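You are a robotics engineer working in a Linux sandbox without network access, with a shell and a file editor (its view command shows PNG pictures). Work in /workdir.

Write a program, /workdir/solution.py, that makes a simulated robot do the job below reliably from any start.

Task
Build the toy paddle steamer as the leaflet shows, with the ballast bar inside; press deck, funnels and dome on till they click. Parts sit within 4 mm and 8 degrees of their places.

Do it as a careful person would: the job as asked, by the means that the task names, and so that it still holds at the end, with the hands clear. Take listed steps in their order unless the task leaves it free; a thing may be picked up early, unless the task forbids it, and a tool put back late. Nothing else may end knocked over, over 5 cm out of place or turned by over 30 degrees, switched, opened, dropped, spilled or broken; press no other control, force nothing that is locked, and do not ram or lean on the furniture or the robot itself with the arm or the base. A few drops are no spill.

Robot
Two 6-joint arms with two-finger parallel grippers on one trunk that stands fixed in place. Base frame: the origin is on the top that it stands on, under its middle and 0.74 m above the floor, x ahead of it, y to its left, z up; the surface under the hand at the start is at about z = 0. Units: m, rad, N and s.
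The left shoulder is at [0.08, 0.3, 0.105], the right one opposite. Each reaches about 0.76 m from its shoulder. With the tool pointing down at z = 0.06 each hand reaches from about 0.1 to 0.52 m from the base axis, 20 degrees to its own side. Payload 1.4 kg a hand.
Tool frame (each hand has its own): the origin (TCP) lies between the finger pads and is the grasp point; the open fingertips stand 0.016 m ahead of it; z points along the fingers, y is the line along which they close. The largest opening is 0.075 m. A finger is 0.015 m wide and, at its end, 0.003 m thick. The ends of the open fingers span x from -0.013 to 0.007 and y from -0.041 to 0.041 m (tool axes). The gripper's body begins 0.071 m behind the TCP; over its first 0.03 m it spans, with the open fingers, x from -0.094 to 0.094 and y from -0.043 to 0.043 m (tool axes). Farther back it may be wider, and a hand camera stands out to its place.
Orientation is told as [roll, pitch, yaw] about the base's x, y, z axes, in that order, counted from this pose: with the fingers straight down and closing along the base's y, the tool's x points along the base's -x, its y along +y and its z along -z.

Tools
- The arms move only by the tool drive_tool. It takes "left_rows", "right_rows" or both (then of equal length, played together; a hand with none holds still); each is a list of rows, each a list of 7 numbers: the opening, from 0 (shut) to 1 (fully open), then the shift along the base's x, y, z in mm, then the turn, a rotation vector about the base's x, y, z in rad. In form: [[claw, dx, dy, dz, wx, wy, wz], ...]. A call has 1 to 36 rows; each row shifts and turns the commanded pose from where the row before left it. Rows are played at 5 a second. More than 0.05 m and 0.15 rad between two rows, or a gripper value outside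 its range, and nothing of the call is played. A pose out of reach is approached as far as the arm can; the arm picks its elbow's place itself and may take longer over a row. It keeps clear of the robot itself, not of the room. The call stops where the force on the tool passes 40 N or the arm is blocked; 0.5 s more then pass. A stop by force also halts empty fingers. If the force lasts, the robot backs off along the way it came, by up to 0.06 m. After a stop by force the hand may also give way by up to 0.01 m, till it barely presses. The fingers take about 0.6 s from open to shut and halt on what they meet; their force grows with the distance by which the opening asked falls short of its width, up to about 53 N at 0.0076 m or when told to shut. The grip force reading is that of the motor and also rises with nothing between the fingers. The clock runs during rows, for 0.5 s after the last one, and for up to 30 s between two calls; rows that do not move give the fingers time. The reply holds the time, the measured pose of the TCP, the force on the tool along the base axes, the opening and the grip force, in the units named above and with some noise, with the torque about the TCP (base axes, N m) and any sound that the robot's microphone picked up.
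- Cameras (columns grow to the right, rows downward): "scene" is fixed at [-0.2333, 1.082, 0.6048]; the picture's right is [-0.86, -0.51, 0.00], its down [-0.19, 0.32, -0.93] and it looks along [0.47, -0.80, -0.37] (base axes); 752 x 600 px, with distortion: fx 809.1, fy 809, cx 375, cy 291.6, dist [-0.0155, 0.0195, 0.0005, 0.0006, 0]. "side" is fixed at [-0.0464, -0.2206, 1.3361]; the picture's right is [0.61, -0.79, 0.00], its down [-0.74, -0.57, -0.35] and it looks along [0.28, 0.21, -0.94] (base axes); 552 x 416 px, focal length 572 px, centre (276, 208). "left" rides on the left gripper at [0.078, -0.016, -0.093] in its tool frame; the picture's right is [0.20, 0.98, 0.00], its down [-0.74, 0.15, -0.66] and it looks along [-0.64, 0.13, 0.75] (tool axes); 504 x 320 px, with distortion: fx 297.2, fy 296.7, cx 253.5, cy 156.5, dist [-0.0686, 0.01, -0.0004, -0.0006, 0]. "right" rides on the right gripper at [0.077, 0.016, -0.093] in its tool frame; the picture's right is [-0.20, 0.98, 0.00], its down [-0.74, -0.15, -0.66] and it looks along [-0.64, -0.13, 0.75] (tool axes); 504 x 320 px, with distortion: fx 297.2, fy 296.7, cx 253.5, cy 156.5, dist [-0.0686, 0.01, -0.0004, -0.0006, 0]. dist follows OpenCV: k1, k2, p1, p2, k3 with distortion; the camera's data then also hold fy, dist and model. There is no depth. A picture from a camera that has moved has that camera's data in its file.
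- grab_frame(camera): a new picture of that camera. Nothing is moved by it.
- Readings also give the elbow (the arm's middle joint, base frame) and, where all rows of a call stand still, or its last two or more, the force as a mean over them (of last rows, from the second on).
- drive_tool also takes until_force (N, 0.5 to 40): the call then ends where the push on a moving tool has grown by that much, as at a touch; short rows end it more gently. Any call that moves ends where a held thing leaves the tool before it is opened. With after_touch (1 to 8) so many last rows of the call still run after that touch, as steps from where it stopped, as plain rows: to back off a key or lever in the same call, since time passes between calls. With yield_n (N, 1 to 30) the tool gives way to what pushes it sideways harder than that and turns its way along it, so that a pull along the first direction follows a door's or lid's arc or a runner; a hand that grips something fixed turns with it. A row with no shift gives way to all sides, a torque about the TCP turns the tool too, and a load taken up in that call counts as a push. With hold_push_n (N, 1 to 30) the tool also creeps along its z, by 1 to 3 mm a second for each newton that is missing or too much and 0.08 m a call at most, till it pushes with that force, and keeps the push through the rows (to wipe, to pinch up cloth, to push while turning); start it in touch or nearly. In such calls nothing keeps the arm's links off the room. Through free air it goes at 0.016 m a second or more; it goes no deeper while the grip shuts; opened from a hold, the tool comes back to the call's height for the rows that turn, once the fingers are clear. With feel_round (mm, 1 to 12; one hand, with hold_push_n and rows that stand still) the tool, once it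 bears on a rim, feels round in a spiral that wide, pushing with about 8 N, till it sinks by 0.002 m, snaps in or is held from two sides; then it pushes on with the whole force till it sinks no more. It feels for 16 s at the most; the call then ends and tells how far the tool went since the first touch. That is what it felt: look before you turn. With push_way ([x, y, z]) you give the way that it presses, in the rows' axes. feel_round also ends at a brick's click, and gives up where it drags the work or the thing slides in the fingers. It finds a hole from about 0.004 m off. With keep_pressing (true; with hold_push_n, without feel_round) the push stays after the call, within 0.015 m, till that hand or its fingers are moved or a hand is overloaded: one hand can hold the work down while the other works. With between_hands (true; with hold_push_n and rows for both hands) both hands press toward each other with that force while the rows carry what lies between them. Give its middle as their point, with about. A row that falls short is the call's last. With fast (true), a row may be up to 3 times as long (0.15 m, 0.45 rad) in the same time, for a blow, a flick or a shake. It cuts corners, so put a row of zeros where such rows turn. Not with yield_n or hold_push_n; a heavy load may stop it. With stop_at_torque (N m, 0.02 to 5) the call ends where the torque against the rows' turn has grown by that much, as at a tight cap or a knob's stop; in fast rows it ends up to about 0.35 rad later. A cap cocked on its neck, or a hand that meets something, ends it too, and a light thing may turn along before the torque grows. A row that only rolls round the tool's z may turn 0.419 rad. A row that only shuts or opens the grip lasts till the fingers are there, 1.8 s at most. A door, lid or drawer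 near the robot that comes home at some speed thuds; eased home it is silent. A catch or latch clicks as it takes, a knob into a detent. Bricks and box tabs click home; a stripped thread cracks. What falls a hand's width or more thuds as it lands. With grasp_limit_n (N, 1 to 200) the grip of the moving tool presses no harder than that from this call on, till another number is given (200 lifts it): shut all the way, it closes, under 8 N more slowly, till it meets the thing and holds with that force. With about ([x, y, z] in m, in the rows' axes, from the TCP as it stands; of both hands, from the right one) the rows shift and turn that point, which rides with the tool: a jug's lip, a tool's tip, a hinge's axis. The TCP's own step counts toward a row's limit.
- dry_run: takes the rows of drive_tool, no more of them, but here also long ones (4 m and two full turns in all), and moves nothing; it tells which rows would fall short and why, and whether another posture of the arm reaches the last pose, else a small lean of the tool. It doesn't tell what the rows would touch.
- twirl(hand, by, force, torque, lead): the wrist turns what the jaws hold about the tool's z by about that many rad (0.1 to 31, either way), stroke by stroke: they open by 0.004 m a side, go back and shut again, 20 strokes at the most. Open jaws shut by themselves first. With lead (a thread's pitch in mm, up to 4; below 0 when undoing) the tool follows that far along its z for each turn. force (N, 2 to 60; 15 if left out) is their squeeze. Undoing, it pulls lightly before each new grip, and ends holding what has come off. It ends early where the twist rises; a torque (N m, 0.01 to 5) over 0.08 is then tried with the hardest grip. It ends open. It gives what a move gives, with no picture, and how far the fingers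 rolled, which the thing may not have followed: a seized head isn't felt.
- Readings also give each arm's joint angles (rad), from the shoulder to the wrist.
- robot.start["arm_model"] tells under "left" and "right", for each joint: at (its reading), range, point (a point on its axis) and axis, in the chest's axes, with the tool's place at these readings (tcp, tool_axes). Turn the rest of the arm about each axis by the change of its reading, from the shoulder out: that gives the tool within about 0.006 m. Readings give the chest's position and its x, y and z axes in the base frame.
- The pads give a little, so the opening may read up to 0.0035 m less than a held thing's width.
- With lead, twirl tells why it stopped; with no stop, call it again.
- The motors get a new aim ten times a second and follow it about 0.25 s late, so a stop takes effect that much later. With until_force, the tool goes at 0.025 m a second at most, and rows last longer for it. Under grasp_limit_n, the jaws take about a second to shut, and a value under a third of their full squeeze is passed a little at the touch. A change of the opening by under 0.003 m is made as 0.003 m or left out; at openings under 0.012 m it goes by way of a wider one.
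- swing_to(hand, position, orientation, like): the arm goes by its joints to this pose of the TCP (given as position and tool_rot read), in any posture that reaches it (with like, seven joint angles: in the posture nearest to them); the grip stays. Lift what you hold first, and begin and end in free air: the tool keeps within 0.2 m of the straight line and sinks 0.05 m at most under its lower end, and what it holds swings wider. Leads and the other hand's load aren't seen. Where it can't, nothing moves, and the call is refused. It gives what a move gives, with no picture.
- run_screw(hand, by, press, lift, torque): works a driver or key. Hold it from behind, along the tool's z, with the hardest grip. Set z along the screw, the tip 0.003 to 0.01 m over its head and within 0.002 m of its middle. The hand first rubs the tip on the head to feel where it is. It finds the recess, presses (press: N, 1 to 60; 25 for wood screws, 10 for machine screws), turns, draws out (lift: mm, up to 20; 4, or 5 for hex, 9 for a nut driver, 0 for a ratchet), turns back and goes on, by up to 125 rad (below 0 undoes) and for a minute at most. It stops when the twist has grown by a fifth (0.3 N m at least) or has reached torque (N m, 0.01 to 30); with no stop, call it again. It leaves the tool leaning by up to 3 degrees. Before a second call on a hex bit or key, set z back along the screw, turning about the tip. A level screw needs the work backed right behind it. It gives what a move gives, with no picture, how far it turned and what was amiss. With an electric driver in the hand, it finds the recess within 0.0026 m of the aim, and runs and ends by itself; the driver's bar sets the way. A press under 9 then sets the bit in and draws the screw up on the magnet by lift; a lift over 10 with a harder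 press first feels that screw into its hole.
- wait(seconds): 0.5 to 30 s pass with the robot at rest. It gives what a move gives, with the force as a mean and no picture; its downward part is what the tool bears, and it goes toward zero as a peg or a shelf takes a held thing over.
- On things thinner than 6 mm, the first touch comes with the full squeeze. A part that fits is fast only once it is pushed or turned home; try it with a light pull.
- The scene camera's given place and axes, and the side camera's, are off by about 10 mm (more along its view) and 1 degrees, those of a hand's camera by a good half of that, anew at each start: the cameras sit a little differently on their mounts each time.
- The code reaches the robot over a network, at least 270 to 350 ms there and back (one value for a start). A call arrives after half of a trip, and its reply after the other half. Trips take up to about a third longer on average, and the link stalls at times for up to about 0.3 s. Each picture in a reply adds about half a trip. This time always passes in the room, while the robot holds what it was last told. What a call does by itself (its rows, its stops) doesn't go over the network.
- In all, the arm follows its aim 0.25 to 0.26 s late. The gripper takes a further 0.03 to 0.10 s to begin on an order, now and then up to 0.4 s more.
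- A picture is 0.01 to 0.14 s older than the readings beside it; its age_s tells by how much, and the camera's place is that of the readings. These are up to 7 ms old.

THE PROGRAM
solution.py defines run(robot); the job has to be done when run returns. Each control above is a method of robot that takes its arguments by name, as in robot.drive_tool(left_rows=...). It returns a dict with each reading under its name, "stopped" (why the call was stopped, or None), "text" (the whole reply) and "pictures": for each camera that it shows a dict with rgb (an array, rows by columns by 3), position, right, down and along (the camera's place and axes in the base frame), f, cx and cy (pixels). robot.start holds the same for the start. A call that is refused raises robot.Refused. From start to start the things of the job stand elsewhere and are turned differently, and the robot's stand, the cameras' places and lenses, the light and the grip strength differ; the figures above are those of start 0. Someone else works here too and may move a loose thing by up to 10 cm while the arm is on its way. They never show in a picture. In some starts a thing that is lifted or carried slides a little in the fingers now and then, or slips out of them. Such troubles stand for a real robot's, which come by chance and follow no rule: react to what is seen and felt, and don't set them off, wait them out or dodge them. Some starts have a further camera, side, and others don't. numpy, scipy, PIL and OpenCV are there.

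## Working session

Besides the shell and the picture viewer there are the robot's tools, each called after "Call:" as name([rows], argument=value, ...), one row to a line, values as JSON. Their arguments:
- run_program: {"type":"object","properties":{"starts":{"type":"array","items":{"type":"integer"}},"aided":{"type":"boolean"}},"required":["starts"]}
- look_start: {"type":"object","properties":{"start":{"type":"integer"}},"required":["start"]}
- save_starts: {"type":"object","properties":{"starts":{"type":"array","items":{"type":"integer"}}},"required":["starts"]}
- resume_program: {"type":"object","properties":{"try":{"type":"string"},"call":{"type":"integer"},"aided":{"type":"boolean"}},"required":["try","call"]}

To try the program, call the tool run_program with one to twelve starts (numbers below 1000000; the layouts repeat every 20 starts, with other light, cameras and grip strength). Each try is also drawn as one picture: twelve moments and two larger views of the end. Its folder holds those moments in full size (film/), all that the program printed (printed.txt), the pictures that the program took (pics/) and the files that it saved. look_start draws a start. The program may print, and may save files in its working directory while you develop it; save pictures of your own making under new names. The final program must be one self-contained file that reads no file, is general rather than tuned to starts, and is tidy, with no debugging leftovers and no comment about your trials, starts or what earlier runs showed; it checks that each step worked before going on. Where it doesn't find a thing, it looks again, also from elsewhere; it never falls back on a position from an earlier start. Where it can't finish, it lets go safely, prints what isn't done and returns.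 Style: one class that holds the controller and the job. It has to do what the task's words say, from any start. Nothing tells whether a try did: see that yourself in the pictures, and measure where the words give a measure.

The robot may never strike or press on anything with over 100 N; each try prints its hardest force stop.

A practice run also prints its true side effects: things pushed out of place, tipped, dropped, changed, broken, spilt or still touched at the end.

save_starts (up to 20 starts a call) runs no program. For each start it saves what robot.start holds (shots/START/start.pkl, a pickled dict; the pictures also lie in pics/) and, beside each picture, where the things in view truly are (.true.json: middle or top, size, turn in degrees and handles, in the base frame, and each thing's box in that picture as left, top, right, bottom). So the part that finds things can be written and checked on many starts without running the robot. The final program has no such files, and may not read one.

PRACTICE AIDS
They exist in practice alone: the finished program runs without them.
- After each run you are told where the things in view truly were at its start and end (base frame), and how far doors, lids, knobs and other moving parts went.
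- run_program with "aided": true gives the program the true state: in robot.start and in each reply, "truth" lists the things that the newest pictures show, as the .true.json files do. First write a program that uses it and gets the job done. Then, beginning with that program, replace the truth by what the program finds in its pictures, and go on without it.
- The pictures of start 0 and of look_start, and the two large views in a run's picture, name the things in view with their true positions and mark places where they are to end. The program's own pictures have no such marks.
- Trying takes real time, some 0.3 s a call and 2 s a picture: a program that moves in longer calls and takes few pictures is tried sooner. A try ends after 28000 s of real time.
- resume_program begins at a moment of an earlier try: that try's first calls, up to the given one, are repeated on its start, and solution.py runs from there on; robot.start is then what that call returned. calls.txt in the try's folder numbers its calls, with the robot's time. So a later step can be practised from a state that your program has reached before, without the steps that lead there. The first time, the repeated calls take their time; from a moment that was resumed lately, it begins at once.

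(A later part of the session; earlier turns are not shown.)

Call:
run_program(starts=[210,211,212,213,214,215,216,217,218,219])

```text
start 210: the program ran to its end; ended at 1413 s after 703 calls; force stops 0; side effects: none; picture: runs/032_start210/film.png
truly, at the start (base frame, m): ballast bar middle [0.236, 0.444, 0.017], turned -80.0 degrees; paddle wheel middle [0.27, 0.329, 0.036], turned -90.0 degrees; toy cabin middle [0.339, 0.444, 0.023], turned 89.0 degrees; cabin roof middle [0.465, -0.07, 0.03], turned -90.0 degrees; toy wheelhouse middle [0.32, -0.177, 0.028], turned -138.0 degrees; toy lifebuoy middle [0.211, -0.241, 0.01], turned -94.0 degrees; toy barrel middle [0.204, -0.172, 0.013], turned -84.0 degrees; toy mast middle [0.275, -0.06, 0.049], turned -90.0 degrees; toy deck middle [0.48, 0.434, 0.04], turned -166.0 degrees; toy funnel middle [0.323, -0.067, 0.02], turned 135.0 degrees; toy funnel middle [0.479, 0.021, 0.02], turned 148.0 degrees; wheelhouse dome middle [0.461, -0.241, 0.015], turned 70.0 degrees; grey work board middle [0.365, 0.13, 0.02], turned -90.0 degrees; toy hull middle [0.345, 0.131, 0.037], turned -90.0 degrees; paddle steamer leaflet middle [0.619, 0.109, 0.133], turned -91.0 degrees; yellow t-shirt middle [0.324, 0.664, 0.032], its own corners (two of the hem, then the upper outer ends) [[0.235, 0.656, 0.002], [0.309, 0.669, 0.001], [0.368, 0.566, 0.001], [0.265, 0.74, 0.001]], the middle of its top edge [0.411, 0.641, 0.002], 22% lying open
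truly, at the end (base frame, m): ballast bar middle [0.341, 0.139, 0.023], turned 90.0 degrees; paddle wheel middle [0.338, 0.264, 0.043], turned 91.0 degrees; toy cabin middle [0.341, 0.134, 0.063], turned -90.0 degrees; cabin roof middle [0.341, 0.135, 0.088], turned -88.0 degrees; toy wheelhouse middle [0.343, 0.1, 0.105], turned -88.0 degrees; toy lifebuoy middle [0.34, 0.208, 0.054], turned 11.0 degrees; toy barrel middle [0.342, 0.066, 0.062], turned -83.0 degrees; toy mast middle [0.342, 0.022, 0.087], turned 136.0 degrees; toy deck middle [0.341, 0.14, 0.068], turned -89.0 degrees; toy funnel middle [0.341, 0.174, 0.108], turned 122.0 degrees; toy funnel middle [0.341, 0.134, 0.108], turned 180.0 degrees; wheelhouse dome middle [0.343, 0.1, 0.125], turned -108.0 degrees; yellow t-shirt middle [0.324, 0.664, 0.032], its own corners (two of the hem, then the upper outer ends) [[0.235, 0.656, 0.002], [0.309, 0.669, 0.001], [0.368, 0.566, 0.001], [0.265, 0.74, 0.001]], the middle of its top edge [0.411, 0.641, 0.002], 22% lying open; toy hull middle [0.341, 0.134, 0.037], turned -89.0 degrees; grey work board middle [0.365, 0.13, 0.02], turned -90.0 degrees
The steamer is built.

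start 211: the program ran to its end; ended at 1223 s after 632 calls; force stops 0; side effects: none; picture: runs/032_start211/film.png
truly, at the start (base frame, m): ballast bar middle [0.268, 0.213, 0.017], turned -96.0 degrees; paddle wheel middle [0.22, 0.129, 0.036], turned -90.0 degrees; toy cabin middle [0.158, 0.019, 0.022], turned -120.0 degrees; cabin roof middle [0.415, -0.27, 0.03], turned -90.0 degrees; toy wheelhouse middle [0.461, -0.452, 0.019], turned -163.0 degrees; toy lifebuoy middle [0.15, -0.416, 0.01], turned 22.0 degrees; toy barrel middle [0.394, -0.443, 0.013], turned 153.0 degrees; toy mast middle [0.225, -0.26, 0.049], turned -90.0 degrees; toy deck middle [0.422, 0.244, 0.04], turned 105.0 degrees; toy funnel middle [0.37, -0.14, 0.02], turned 121.0 degrees; toy funnel middle [0.383, -0.097, 0.02], turned 153.0 degrees; wheelhouse dome middle [0.236, -0.408, 0.018], turned -26.0 degrees; yellow t-shirt middle [0.274, 0.464, 0.032], its own corners (two of the hem, then the upper outer ends) [[0.185, 0.456, 0.002], [0.259, 0.469, 0.001], [0.318, 0.366, 0.001], [0.215, 0.54, 0.001]], the middle of its top edge [0.361, 0.441, 0.002], 22% lying open; toy hull middle [0.295, -0.069, 0.037], turned -90.0 degrees; grey work board middle [0.315, -0.07, 0.02], turned -90.0 degrees; paddle steamer leaflet middle [0.565, -0.07, 0.133], turned -90.0 degrees
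truly, at the end (base frame, m): ballast bar middle [0.294, -0.061, 0.023], turned -90.0 degrees; paddle wheel middle [0.294, 0.063, 0.043], turned -89.0 degrees; toy cabin middle [0.294, -0.066, 0.063], turned -89.0 degrees; cabin roof middle [0.294, -0.066, 0.088], turned -89.0 degrees; toy wheelhouse middle [0.294, -0.102, 0.105], turned 1.0 degrees; toy lifebuoy middle [0.293, 0.008, 0.054], turned 173.0 degrees; toy barrel middle [0.295, -0.135, 0.062], turned 33.0 degrees; toy mast middle [0.295, -0.179, 0.087], turned -133.0 degrees; toy deck middle [0.294, -0.061, 0.068], turned -89.0 degrees; toy funnel middle [0.294, -0.067, 0.108], turned -150.0 degrees; toy funnel middle [0.294, -0.027, 0.108], turned 135.0 degrees; wheelhouse dome middle [0.294, -0.102, 0.125], turned 65.0 degrees; yellow t-shirt middle [0.274, 0.464, 0.032], its own corners (two of the hem, then the upper outer ends) [[0.185, 0.456, 0.002], [0.259, 0.469, 0.001], [0.318, 0.366, 0.001], [0.215, 0.54, 0.001]], the middle of its top edge [0.361, 0.441, 0.002], 22% lying open; toy hull middle [0.294, -0.067, 0.037], turned -89.0 degrees; grey work board middle [0.315, -0.07, 0.02], turned -90.0 degrees
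The steamer is built.

start 212: the program ran to its end; ended at 1453 s after 718 calls; force stops 0; side effects: none; picture: runs/032_start212/film.png
truly, at the start (base frame, m): ballast bar middle [0.235, 0.349, 0.017], turned -70.0 degrees; paddle wheel middle [0.22, 0.229, 0.036], turned -90.0 degrees; toy cabin middle [0.315, 0.3, 0.023], turned -90.0 degrees; cabin roof middle [0.415, -0.17, 0.03], turned -90.0 degrees; toy wheelhouse middle [0.274, -0.306, 0.028], turned -87.0 degrees; toy lifebuoy middle [0.15, -0.223, 0.01], turned 148.0 degrees; toy barrel middle [0.232, -0.031, 0.022], turned -92.0 degrees; toy mast middle [0.225, -0.16, 0.049], turned -90.0 degrees; toy deck middle [0.474, 0.333, 0.039], turned -41.0 degrees; toy funnel middle [0.387, 0.051, 0.02], turned -40.0 degrees; toy funnel middle [0.282, -0.243, 0.02], turned 55.0 degrees; wheelhouse dome middle [0.166, -0.297, 0.018], turned 75.0 degrees; grey work board middle [0.315, 0.03, 0.02], turned -90.0 degrees; yellow t-shirt middle [0.274, 0.564, 0.032], its own corners (two of the hem, then the upper outer ends) [[0.185, 0.556, 0.002], [0.259, 0.569, 0.001], [0.318, 0.466, 0.001], [0.215, 0.64, 0.001]], the middle of its top edge [0.361, 0.541, 0.002], 22% lying open; paddle steamer leaflet middle [0.565, 0.03, 0.133], turned -90.0 degrees; toy hull middle [0.295, 0.031, 0.037], turned -90.0 degrees
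truly, at the end (base frame, m): ballast bar middle [0.292, 0.041, 0.023], turned -90.0 degrees; paddle wheel middle [0.29, 0.165, 0.043], turned -89.0 degrees; toy cabin middle [0.293, 0.036, 0.063], turned -90.0 degrees; cabin roof middle [0.293, 0.036, 0.088], turned -89.0 degrees; toy wheelhouse middle [0.294, 0.001, 0.105], turned -89.0 degrees; toy lifebuoy middle [0.291, 0.111, 0.054], turned -29.0 degrees; toy barrel middle [0.293, -0.033, 0.062], turned -76.0 degrees; toy mast middle [0.293, -0.077, 0.087], turned 59.0 degrees; toy deck middle [0.292, 0.041, 0.068], turned -89.0 degrees; toy funnel middle [0.292, 0.075, 0.108], turned -105.0 degrees; toy funnel middle [0.292, 0.035, 0.108], turned -58.0 degrees; wheelhouse dome middle [0.294, 0.001, 0.125], turned 45.0 degrees; yellow t-shirt middle [0.274, 0.564, 0.032], its own corners (two of the hem, then the upper outer ends) [[0.185, 0.556, 0.002], [0.259, 0.569, 0.001], [0.318, 0.466, 0.001], [0.215, 0.64, 0.001]], the middle of its top edge [0.361, 0.541, 0.002], 22% lying open
Mishap: the left arm stopped: stopped in row 5 (left hand): the arm was blocked; the commanded pose is now the measured one
The steamer is built.

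start 213: the program ran to its end; ended at 1496 s after 770 calls; force stops 0; side effects: none; picture: runs/032_start213/film.png
truly, at the start (base frame, m): ballast bar middle [0.263, 0.354, 0.017], turned -90.0 degrees; paddle wheel middle [0.27, 0.279, 0.036], turned -90.0 degrees; toy cabin middle [0.28, 0.437, 0.023], turned 177.0 degrees; cabin roof middle [0.465, -0.12, 0.03], turned -90.0 degrees; toy wheelhouse middle [0.202, -0.256, 0.025], turned 28.0 degrees; toy lifebuoy middle [0.321, -0.289, 0.011], turned 172.0 degrees; toy barrel middle [0.462, -0.313, 0.01], turned -174.0 degrees; toy mast middle [0.275, -0.11, 0.049], turned -90.0 degrees; toy deck middle [0.514, 0.403, 0.04], turned 8.0 degrees; toy funnel middle [0.424, 0.031, 0.02], turned 156.0 degrees; toy funnel middle [0.451, 0.139, 0.02], turned 157.0 degrees; wheelhouse dome middle [0.521, -0.224, 0.016], turned -81.0 degrees; grey work board middle [0.365, 0.08, 0.02], turned -90.0 degrees; toy hull middle [0.345, 0.081, 0.037], turned -90.0 degrees; paddle steamer leaflet middle [0.621, 0.07, 0.133], turned -91.0 degrees; yellow t-shirt middle [0.324, 0.614, 0.032], its own corners (two of the hem, then the upper outer ends) [[0.235, 0.606, 0.002], [0.309, 0.619, 0.001], [0.368, 0.516, 0.001], [0.265, 0.69, 0.001]], the middle of its top edge [0.411, 0.591, 0.002], 22% lying open
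truly, at the end (base frame, m): ballast bar middle [0.343, 0.09, 0.023], turned -91.0 degrees; paddle wheel middle [0.341, 0.213, 0.043], turned -90.0 degrees; toy cabin middle [0.342, 0.085, 0.063], turned -90.0 degrees; cabin roof middle [0.343, 0.085, 0.088], turned -89.0 degrees; toy wheelhouse middle [0.343, 0.05, 0.105], turned 1.0 degrees; toy lifebuoy middle [0.343, 0.159, 0.054], turned -117.0 degrees; toy barrel middle [0.343, 0.016, 0.062], turned 19.0 degrees; toy mast middle [0.343, -0.028, 0.087], turned 62.0 degrees; toy deck middle [0.343, 0.09, 0.068], turned -90.0 degrees; toy funnel middle [0.343, 0.124, 0.108], turned -174.0 degrees; toy funnel middle [0.343, 0.084, 0.108], turned -134.0 degrees; wheelhouse dome middle [0.343, 0.05, 0.125], turned -17.0 degrees; yellow t-shirt middle [0.324, 0.614, 0.032], its own corners (two of the hem, then the upper outer ends) [[0.235, 0.606, 0.002], [0.309, 0.619, 0.001], [0.368, 0.516, 0.001], [0.265, 0.69, 0.001]], the middle of its top edge [0.411, 0.591, 0.002], 22% lying open; toy hull middle [0.343, 0.084, 0.037], turned -90.0 degrees; grey work board middle [0.365, 0.08, 0.02], turned -90.0 degrees
The steamer is built.

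start 214: the program ran to its end; ended at 1504 s after 770 calls; force stops 0; side effects: none; picture: runs/032_start214/film.png
truly, at the start (base frame, m): ballast bar middle [0.208, 0.307, 0.015], turned 71.0 degrees; paddle wheel middle [0.27, 0.229, 0.036], turned -90.0 degrees; toy cabin middle [0.364, 0.347, 0.023], turned 1.0 degrees; cabin roof middle [0.465, -0.17, 0.03], turned -90.0 degrees; toy wheelhouse middle [0.349, -0.324, 0.028], turned -73.0 degrees; toy lifebuoy middle [0.212, -0.21, 0.013], turned 122.0 degrees; toy barrel middle [0.242, -0.278, 0.022], turned -147.0 degrees; toy mast middle [0.275, -0.16, 0.049], turned -90.0 degrees; toy deck middle [0.446, 0.206, 0.04], turned -100.0 degrees; toy funnel middle [0.498, -0.262, 0.02], turned 105.0 degrees; toy funnel middle [0.384, -0.161, 0.02], turned 75.0 degrees; wheelhouse dome middle [0.411, -0.272, 0.018], turned -166.0 degrees; grey work board middle [0.365, 0.03, 0.02], turned -90.0 degrees; paddle steamer leaflet middle [0.625, 0.103, 0.133], turned -90.0 degrees; yellow t-shirt middle [0.324, 0.564, 0.032], its own corners (two of the hem, then the upper outer ends) [[0.235, 0.556, 0.002], [0.309, 0.569, 0.001], [0.368, 0.466, 0.001], [0.265, 0.64, 0.001]], the middle of its top edge [0.411, 0.541, 0.002], 22% lying open; toy hull middle [0.345, 0.031, 0.037], turned -90.0 degrees
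truly, at the end (base frame, m): ballast bar middle [0.342, 0.038, 0.023], turned 90.0 degrees; paddle wheel middle [0.34, 0.163, 0.043], turned 91.0 degrees; toy cabin middle [0.342, 0.034, 0.063], turned -89.0 degrees; cabin roof middle [0.342, 0.034, 0.088], turned -89.0 degrees; toy wheelhouse middle [0.343, -0.002, 0.105], turned 91.0 degrees; toy lifebuoy middle [0.342, 0.108, 0.054], turned -37.0 degrees; toy barrel middle [0.343, -0.035, 0.062], turned -101.0 degrees; toy mast middle [0.343, -0.079, 0.087], turned -30.0 degrees; toy deck middle [0.342, 0.039, 0.068], turned -89.0 degrees; toy funnel middle [0.342, 0.033, 0.108], turned -43.0 degrees; toy funnel middle [0.342, 0.073, 0.108], turned -178.0 degrees; wheelhouse dome middle [0.343, -0.002, 0.125], turned -149.0 degrees; yellow t-shirt middle [0.324, 0.564, 0.032], its own corners (two of the hem, then the upper outer ends) [[0.235, 0.556, 0.002], [0.309, 0.569, 0.001], [0.368, 0.466, 0.001], [0.265, 0.64, 0.001]], the middle of its top edge [0.411, 0.541, 0.002], 22% lying open
Mishap: the left arm stopped: stopped in row 4 (left hand): the held thing left the tool; the commanded pose is now the measured one
The steamer is built.

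start 215: the program ran to its end; ended at 1361 s after 704 calls; force stops 0; side effects: none; picture: runs/032_start215/film.png
truly, at the start (base frame, m): ballast bar middle [0.201, 0.202, 0.014], turned -17.0 degrees; paddle wheel middle [0.27, 0.129, 0.036], turned -90.0 degrees; toy cabin middle [0.33, 0.269, 0.023], turned -32.0 degrees; cabin roof middle [0.465, -0.27, 0.03], turned -90.0 degrees; toy wheelhouse middle [0.531, -0.416, 0.024], turned -121.0 degrees; toy lifebuoy middle [0.371, -0.437, 0.011], turned -166.0 degrees; toy barrel middle [0.2, -0.334, 0.013], turned 82.0 degrees; toy mast middle [0.275, -0.26, 0.049], turned -90.0 degrees; toy deck middle [0.465, 0.165, 0.04], turned -90.0 degrees; toy funnel middle [0.477, -0.149, 0.02], turned 141.0 degrees; toy funnel middle [0.339, -0.25, 0.02], turned -166.0 degrees; wheelhouse dome middle [0.28, -0.445, 0.014], turned -52.0 degrees; yellow t-shirt middle [0.324, 0.464, 0.032], its own corners (two of the hem, then the upper outer ends) [[0.235, 0.456, 0.002], [0.309, 0.469, 0.001], [0.368, 0.366, 0.001], [0.265, 0.54, 0.001]], the middle of its top edge [0.411, 0.441, 0.002], 22% lying open; toy hull middle [0.345, -0.069, 0.037], turned -90.0 degrees; grey work board middle [0.365, -0.07, 0.02], turned -90.0 degrees; paddle steamer leaflet middle [0.615, -0.07, 0.133], turned -90.0 degrees
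truly, at the end (base frame, m): ballast bar middle [0.341, -0.068, 0.023], turned 90.0 degrees; paddle wheel middle [0.341, 0.057, 0.043], turned -90.0 degrees; toy cabin middle [0.342, -0.073, 0.063], turned -91.0 degrees; cabin roof middle [0.342, -0.073, 0.088], turned -90.0 degrees; toy wheelhouse middle [0.342, -0.109, 0.105], turned -1.0 degrees; toy lifebuoy middle [0.343, 0.001, 0.054], turned 30.0 degrees; toy barrel middle [0.341, -0.142, 0.062], turned 157.0 degrees; toy mast middle [0.341, -0.186, 0.087], turned 151.0 degrees; toy deck middle [0.342, -0.068, 0.068], turned -90.0 degrees; toy funnel middle [0.342, -0.034, 0.108], turned 139.0 degrees; toy funnel middle [0.341, -0.074, 0.108], turned 179.0 degrees; wheelhouse dome middle [0.342, -0.109, 0.125], turned 127.0 degrees; yellow t-shirt middle [0.324, 0.464, 0.032], its own corners (two of the hem, then the upper outer ends) [[0.235, 0.456, 0.002], [0.309, 0.469, 0.001], [0.368, 0.366, 0.001], [0.265, 0.54, 0.001]], the middle of its top edge [0.411, 0.441, 0.002], 22% lying open; toy hull middle [0.341, -0.074, 0.037], turned -90.0 degrees
The steamer is built.

start 216: the program ran to its end; ended at 1546 s after 814 calls; force stops 0; side effects: none; picture: runs/032_start216/film.png
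truly, at the start (base frame, m): ballast bar middle [0.304, 0.427, 0.017], turned 84.0 degrees; paddle wheel middle [0.27, 0.329, 0.036], turned -90.0 degrees; toy cabin middle [0.365, 0.4, 0.023], turned -90.0 degrees; cabin roof middle [0.465, -0.07, 0.03], turned -90.0 degrees; toy wheelhouse middle [0.2, -0.067, 0.024], turned -54.0 degrees; toy lifebuoy middle [0.212, -0.131, 0.013], turned -74.0 degrees; toy barrel middle [0.252, -0.187, 0.022], turned -88.0 degrees; toy mast middle [0.275, -0.06, 0.049], turned -90.0 degrees; toy deck middle [0.511, 0.413, 0.04], turned 6.0 degrees; toy funnel middle [0.385, -0.102, 0.02], turned 160.0 degrees; toy funnel middle [0.415, 0.033, 0.02], turned -49.0 degrees; wheelhouse dome middle [0.371, -0.189, 0.018], turned -35.0 degrees; grey work board middle [0.365, 0.13, 0.02], turned -90.0 degrees; toy hull middle [0.345, 0.131, 0.037], turned -90.0 degrees; paddle steamer leaflet middle [0.626, 0.127, 0.133], turned -90.0 degrees; yellow t-shirt middle [0.324, 0.664, 0.032], its own corners (two of the hem, then the upper outer ends) [[0.235, 0.656, 0.002], [0.309, 0.669, 0.001], [0.368, 0.566, 0.001], [0.265, 0.74, 0.001]], the middle of its top edge [0.411, 0.641, 0.002], 22% lying open
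truly, at the end (base frame, m): ballast bar middle [0.338, 0.14, 0.023], turned -90.0 degrees; paddle wheel middle [0.342, 0.263, 0.043], turned 90.0 degrees; toy cabin middle [0.339, 0.135, 0.063], turned -89.0 degrees; cabin roof middle [0.339, 0.135, 0.088], turned -90.0 degrees; toy wheelhouse middle [0.339, 0.1, 0.105], turned 0.0 degrees; toy lifebuoy middle [0.34, 0.209, 0.054], turned 17.0 degrees; toy barrel middle [0.339, 0.066, 0.062], turned -58.0 degrees; toy mast middle [0.338, 0.022, 0.087], turned 134.0 degrees; toy deck middle [0.339, 0.14, 0.068], turned -90.0 degrees; toy funnel middle [0.339, 0.174, 0.108], turned 164.0 degrees; toy funnel middle [0.339, 0.134, 0.108], turned -169.0 degrees; wheelhouse dome middle [0.339, 0.1, 0.125], turned 161.0 degrees; yellow t-shirt middle [0.324, 0.664, 0.032], its own corners (two of the hem, then the upper outer ends) [[0.235, 0.656, 0.002], [0.309, 0.669, 0.001], [0.368, 0.566, 0.001], [0.265, 0.74, 0.001]], the middle of its top edge [0.411, 0.641, 0.002], 22% lying open; toy hull middle [0.339, 0.134, 0.037], turned -90.0 degrees; grey work board middle [0.365, 0.13, 0.02], turned -90.0 degrees
The steamer is built.

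start 217: the program ran to its end; ended at 1440 s after 734 calls; force stops 0; side effects: none; picture: runs/032_start217/film.png
truly, at the start (base frame, m): ballast bar middle [0.159, 0.069, 0.016], turned 142.0 degrees; paddle wheel middle [0.22, 0.179, 0.036], turned -90.0 degrees; toy cabin middle [0.289, 0.314, 0.023], turned -117.0 degrees; cabin roof middle [0.415, -0.22, 0.03], turned -90.0 degrees; toy wheelhouse middle [0.27, -0.361, 0.028], turned -146.0 degrees; toy lifebuoy middle [0.172, -0.353, 0.014], turned -128.0 degrees; toy barrel middle [0.373, -0.377, 0.022], turned -20.0 degrees; toy mast middle [0.225, -0.21, 0.049], turned -90.0 degrees; toy deck middle [0.415, 0.215, 0.04], turned -90.0 degrees; toy funnel middle [0.495, -0.275, 0.011], turned -165.0 degrees; toy funnel middle [0.276, -0.294, 0.02], turned -151.0 degrees; wheelhouse dome middle [0.415, -0.33, 0.018], turned -90.0 degrees; yellow t-shirt middle [0.274, 0.514, 0.032], its own corners (two of the hem, then the upper outer ends) [[0.185, 0.506, 0.002], [0.259, 0.519, 0.001], [0.318, 0.416, 0.001], [0.215, 0.59, 0.001]], the middle of its top edge [0.361, 0.491, 0.002], 22% lying open; toy hull middle [0.295, -0.019, 0.037], turned -90.0 degrees; grey work board middle [0.315, -0.02, 0.02], turned -90.0 degrees; paddle steamer leaflet middle [0.565, -0.02, 0.133], turned -90.0 degrees
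truly, at the end (base frame, m): ballast bar middle [0.294, -0.011, 0.023], turned 89.0 degrees; paddle wheel middle [0.295, 0.114, 0.043], turned -90.0 degrees; toy cabin middle [0.295, -0.016, 0.063], turned -90.0 degrees; cabin roof middle [0.295, -0.016, 0.088], turned -90.0 degrees; toy wheelhouse middle [0.296, -0.051, 0.105], turned -90.0 degrees; toy lifebuoy middle [0.296, 0.058, 0.054], turned 113.0 degrees; toy barrel middle [0.294, -0.085, 0.062], turned 131.0 degrees; toy mast middle [0.294, -0.129, 0.087], turned -59.0 degrees; toy deck middle [0.295, -0.011, 0.068], turned -90.0 degrees; toy funnel middle [0.295, 0.023, 0.108], turned 60.0 degrees; toy funnel middle [0.295, -0.017, 0.108], turned 179.0 degrees; wheelhouse dome middle [0.296, -0.051, 0.125], turned -75.0 degrees; yellow t-shirt middle [0.274, 0.514, 0.032], its own corners (two of the hem, then the upper outer ends) [[0.185, 0.506, 0.002], [0.259, 0.519, 0.001], [0.318, 0.416, 0.001], [0.215, 0.59, 0.001]], the middle of its top edge [0.361, 0.491, 0.002], 22% lying open
Mishap: the rear funnel is not between the fingers
The steamer is built.

start 218: the program ran to its end; ended at 1431 s after 698 calls; force stops 0; side effects: none; picture: runs/032_start218/film.png
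truly, at the start (base frame, m): ballast bar middle [0.22, 0.323, 0.017], turned -111.0 degrees; paddle wheel middle [0.27, 0.229, 0.036], turned -90.0 degrees; toy cabin middle [0.234, 0.095, 0.023], turned 31.0 degrees; cabin roof middle [0.465, -0.17, 0.03], turned -90.0 degrees; toy wheelhouse middle [0.23, -0.195, 0.028], turned -74.0 degrees; toy lifebuoy middle [0.412, -0.271, 0.014], turned -166.0 degrees; toy barrel middle [0.441, -0.364, 0.01], turned 4.0 degrees; toy mast middle [0.275, -0.16, 0.049], turned -90.0 degrees; toy deck middle [0.511, 0.338, 0.04], turned -144.0 degrees; toy funnel middle [0.471, -0.013, 0.02], turned -143.0 degrees; toy funnel middle [0.487, -0.267, 0.02], turned 129.0 degrees; wheelhouse dome middle [0.304, -0.277, 0.018], turned -177.0 degrees; grey work board middle [0.365, 0.03, 0.02], turned -90.0 degrees; yellow t-shirt middle [0.324, 0.564, 0.032], its own corners (two of the hem, then the upper outer ends) [[0.235, 0.556, 0.002], [0.309, 0.569, 0.001], [0.368, 0.466, 0.001], [0.265, 0.64, 0.001]], the middle of its top edge [0.411, 0.541, 0.002], 22% lying open; toy hull middle [0.345, 0.031, 0.037], turned -90.0 degrees; paddle steamer leaflet middle [0.615, 0.03, 0.133], turned -90.0 degrees
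truly, at the end (base frame, m): ballast bar middle [0.345, 0.042, 0.023], turned -91.0 degrees; paddle wheel middle [0.345, 0.166, 0.043], turned 90.0 degrees; toy cabin middle [0.345, 0.037, 0.063], turned -90.0 degrees; cabin roof middle [0.345, 0.037, 0.088], turned -90.0 degrees; toy wheelhouse middle [0.346, 0.002, 0.105], turned 1.0 degrees; toy lifebuoy middle [0.346, 0.111, 0.054], turned 119.0 degrees; toy barrel middle [0.345, -0.032, 0.062], turned 23.0 degrees; toy mast middle [0.345, -0.076, 0.087], turned 136.0 degrees; toy deck middle [0.345, 0.042, 0.068], turned -90.0 degrees; toy funnel middle [0.345, 0.036, 0.108], turned -150.0 degrees; toy funnel middle [0.345, 0.076, 0.108], turned -132.0 degrees; wheelhouse dome middle [0.346, 0.002, 0.125], turned -131.0 degrees; yellow t-shirt middle [0.324, 0.564, 0.032], its own corners (two of the hem, then the upper outer ends) [[0.235, 0.556, 0.002], [0.309, 0.569, 0.001], [0.368, 0.466, 0.001], [0.265, 0.64, 0.001]], the middle of its top edge [0.411, 0.541, 0.002], 22% lying open
The steamer is built.

start 219: the program ran to its end; ended at 1562 s after 779 calls; force stops 0; side effects: none; picture: runs/032_start219/film.png
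truly, at the start (base frame, m): ballast bar middle [0.2, 0.084, 0.017], turned -160.0 degrees; paddle wheel middle [0.22, 0.179, 0.036], turned -90.0 degrees; toy cabin middle [0.292, 0.32, 0.023], turned 69.0 degrees; cabin roof middle [0.415, -0.22, 0.03], turned -90.0 degrees; toy wheelhouse middle [0.479, -0.391, 0.023], turned 56.0 degrees; toy lifebuoy middle [0.176, -0.386, 0.012], turned -121.0 degrees; toy barrel middle [0.217, -0.299, 0.022], turned -123.0 degrees; toy mast middle [0.225, -0.21, 0.049], turned -90.0 degrees; toy deck middle [0.388, 0.275, 0.04], turned 92.0 degrees; toy funnel middle [0.368, 0.074, 0.02], turned 164.0 degrees; toy funnel middle [0.371, -0.118, 0.02], turned 99.0 degrees; wheelhouse dome middle [0.411, -0.372, 0.018], turned -98.0 degrees; yellow t-shirt middle [0.274, 0.514, 0.032], its own corners (two of the hem, then the upper outer ends) [[0.185, 0.506, 0.002], [0.259, 0.519, 0.001], [0.318, 0.416, 0.001], [0.215, 0.59, 0.001]], the middle of its top edge [0.361, 0.491, 0.002], 22% lying open; toy hull middle [0.295, -0.019, 0.037], turned -90.0 degrees; grey work board middle [0.315, -0.02, 0.02], turned -90.0 degrees; paddle steamer leaflet middle [0.565, -0.02, 0.133], turned -90.0 degrees
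truly, at the end (base frame, m): ballast bar middle [0.293, -0.009, 0.023], turned -90.0 degrees; paddle wheel middle [0.291, 0.115, 0.043], turned -89.0 degrees; toy cabin middle [0.293, -0.015, 0.063], turned -90.0 degrees; cabin roof middle [0.294, -0.014, 0.088], turned -89.0 degrees; toy wheelhouse middle [0.295, -0.05, 0.105], turned -179.0 degrees; toy lifebuoy middle [0.292, 0.059, 0.054], turned 17.0 degrees; toy barrel middle [0.294, -0.083, 0.062], turned -18.0 degrees; toy mast middle [0.294, -0.128, 0.087], turned 149.0 degrees; toy deck middle [0.293, -0.009, 0.068], turned -89.0 degrees; toy funnel middle [0.293, -0.015, 0.108], turned -89.0 degrees; toy funnel middle [0.293, 0.025, 0.108], turned -105.0 degrees; wheelhouse dome middle [0.295, -0.05, 0.125], turned -112.0 degrees; yellow t-shirt middle [0.274, 0.514, 0.032], its own corners (two of the hem, then the upper outer ends) [[0.185, 0.506, 0.002], [0.259, 0.519, 0.001], [0.318, 0.416, 0.001], [0.215, 0.59, 0.001]], the middle of its top edge [0.361, 0.491, 0.002], 22% lying open
Mishap: the front funnel is not where it was
The steamer is built.
```

```bash
cd /workdir && ls && ls runs | tail -30 && md5sum solution.py && wc -l solution.py && ls runs/032_start212 && grep -l leant runs/032_*/calls.txt
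```

```text
dev
pics
runs
shots
solution.py
src
start0
v
030_start152
030_start153
030_start154
030_start155
030_start156
030_start157
030_start158
030_start159
031_start160
031_start161
031_start164
031_start165
031_start166
031_start167
031_start168
031_start169
031_start170
031_start171
031_start174
031_start178
032_start210
032_start211
032_start212
032_start213
032_start214
032_start215
032_start216
032_start217
032_start218
032_start219
2144b68d2711af33f13eb0aacb6370c6  solution.py
2295 solution.py
calls.txt
film
film.png
pics
printed.txt
solution.py
```

```bash
cd /workdir && for s in 210 211 212 213 214 215 216 217 218 219; do echo "== $s"; cat runs/032_start$s/printed.txt | cut -c1-200; done; grep -n -i "blocked" runs/032_start212/calls.txt | cut -c1-400
```

```text
== 210
The steamer is built.
== 211
The steamer is built.
== 212
Mishap: the left arm stopped: stopped in row 5 (left hand): the arm was blocked; the commanded pose is now the measured one
The steamer is built.
== 213
The steamer is built.
== 214
Mishap: the left arm stopped: stopped in row 4 (left hand): the held thing left the tool; the commanded pose is now the measured one
The steamer is built.
== 215
The steamer is built.
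== 216
The steamer is built.
== 217
Mishap: the rear funnel is not between the fingers
The steamer is built.
== 218
The steamer is built.
== 219
Mishap: the front funnel is not where it was
The steamer is built.
```

View /workdir/runs/032_start212/film.png

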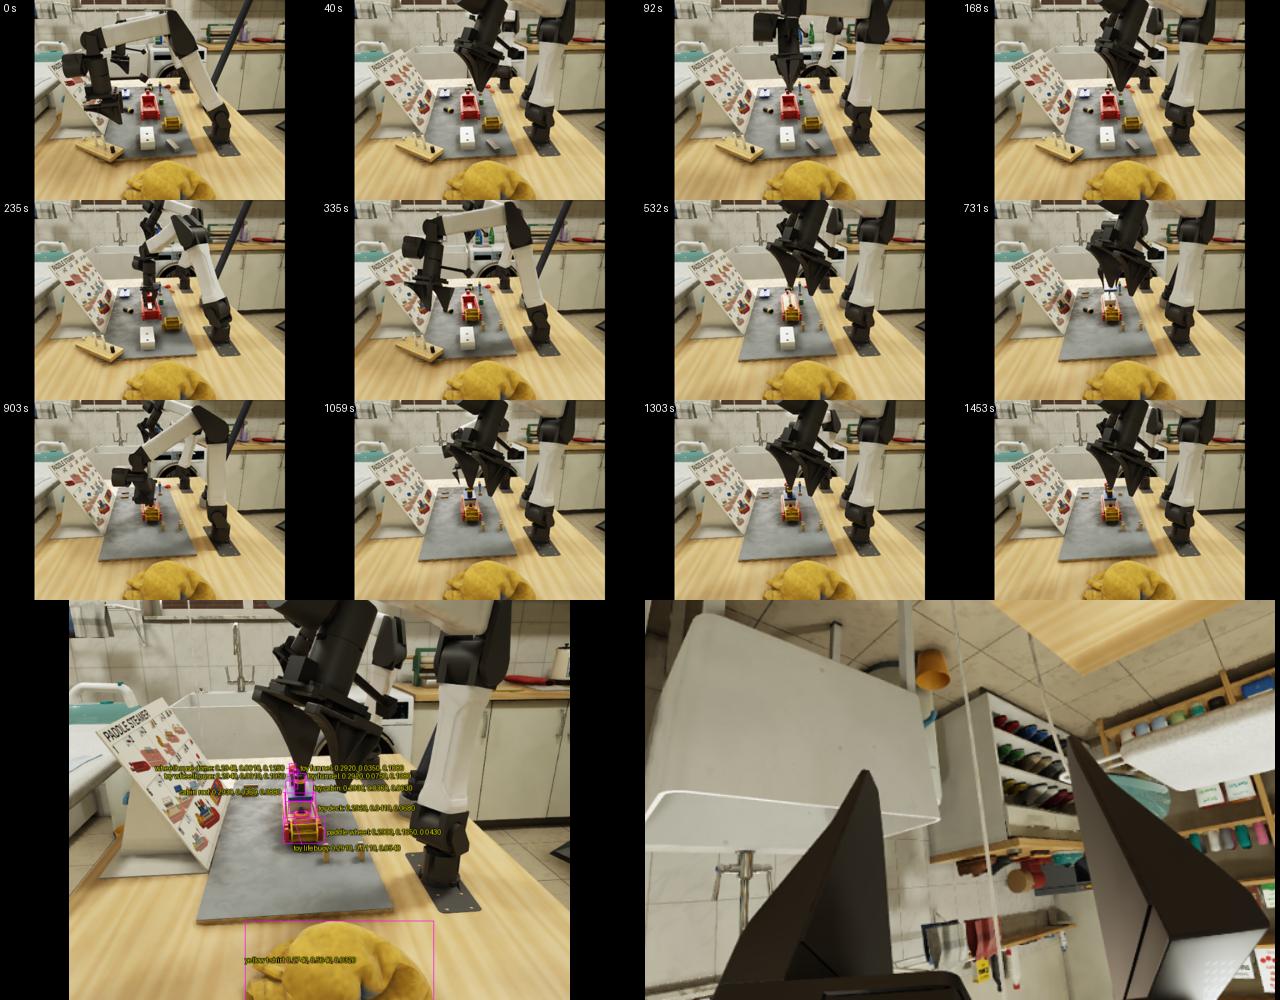

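```bash
cd /workdir && wc -l runs/032_start212/calls.txt && head -20 runs/032_start212/calls.txt | cut -c1-300; grep -n -i "stop" runs/032_start212/calls.txt | cut -c1-300 | head -30; ls runs/032_start212/pics | wc -l; ls runs/032_start212/film
```

```text
718 runs/032_start212/calls.txt
1 3.6 s drive_tool
2 5.8 s drive_tool
3 9.5 s drive_tool
4 9.9 s grab_frame
5 11.3 s drive_tool
6 11.8 s grab_frame
7 19.7 s drive_tool
8 20.0 s grab_frame
9 26.1 s drive_tool
10 29.8 s drive_tool
11 30.1 s grab_frame
12 31.6 s drive_tool
13 31.9 s grab_frame
14 39.9 s drive_tool
15 40.2 s grab_frame
16 46.2 s drive_tool
17 52.4 s drive_tool
18 52.7 s grab_frame
19 53.5 s dry_run
20 56.8 s drive_tool
374
00_0s.png
01_40s.png
02_92s.png
03_168s.png
04_235s.png
05_335s.png
06_532s.png
07_731s.png
08_903s.png
09_1059s.png
10_1303s.png
11_1453s.png
```

```bash
cd /workdir && ls runs/032_start212/pics | grep png | tr '\n' ' ' | cut -c1-4000; echo; awk '{print $4}' runs/032_start212/calls.txt | sort | uniq -c; awk 'NF>4' runs/032_start212/calls.txt | head -20 | cut -c1-200
```

```text
000_left.png 000_right.png 000_scene.png 000_side.png 005_left.png 008_left.png 011_left.png 015_right.png 018_right.png 021_right.png 026_left.png 029_left.png 033_left.png 037_right.png 041_right.png 045_right.png 050_left.png 052_left.png 055_left.png 057_left.png 060_left.png 064_right.png 066_right.png 069_right.png 071_right.png 073_right.png 079_left.png 082_left.png 086_left.png 090_left.png 096_left.png 098_left.png 115_left.png 119_left.png 124_left.png 127_left.png 130_left.png 134_left.png 137_left.png 143_left.png 147_left.png 151_left.png 152_left.png 157_left.png 160_left.png 164_left.png 169_left.png 173_left.png 176_left.png 180_left.png 183_left.png 186_left.png 190_left.png 197_left.png 200_left.png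 215_left.png 223_left.png 226_left.png 230_right.png 233_right.png 238_right.png 241_right.png 250_right.png 254_right.png 257_right.png 261_right.png 265_right.png 270_right.png 273_right.png 276_right.png 281_left.png 284_left.png 290_left.png 294_left.png 299_left.png 303_left.png 308_left.png 312_left.png 317_left.png 321_left.png 324_left.png 327_left.png 330_left.png 334_left.png 339_left.png 341_left.png 348_left.png 350_left.png 357_left.png 361_left.png 365_left.png 369_left.png 374_right.png 377_right.png 380_right.png 383_right.png 391_right.png 393_right.png 395_right.png 400_right.png 405_right.png 409_right.png 413_right.png 418_right.png 421_right.png 425_left.png 428_left.png 431_left.png 434_left.png 444_left.png 454_left.png 457_left.png 461_left.png 464_left.png 474_left.png 476_left.png 481_left.png 483_left.png 487_left.png 491_left.png 496_left.png 509_right.png 513_right.png 516_right.png 519_right.png 521_right.png 523_right.png 525_right.png 527_right.png 529_right.png 534_left.png 538_left.png 542_left.png 546_left.png 553_left.png 556_left.png 560_right.png 564_right.png 568_right.png 571_right.png 577_right.png 582_right.png 584_right.png 587_right.png 591_right.png 598_right.png 602_right.png 605_right.png 608_right.png 611_right.png 614_right.png 622_right.png 627_right.png 631_right.png 634_right.png 637_right.png 642_right.png 646_right.png 649_right.png 652_right.png 655_right.png 658_right.png 661_right.png 674_right.png 677_right.png 679_right.png 682_right.png 685_right.png 692_right.png 695_right.png 698_right.png 702_right.png 705_right.png 708_right.png 715_right.png 724_right.png 729_right.png 739_right.png 741_right.png 745_right.png 749_right.png 753_right.png 756_right.png 760_left.png 764_right.png 768_left.png 772_right.png 

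    470 drive_tool
     63 dry_run
    183 grab_frame
      2 swing_to
```

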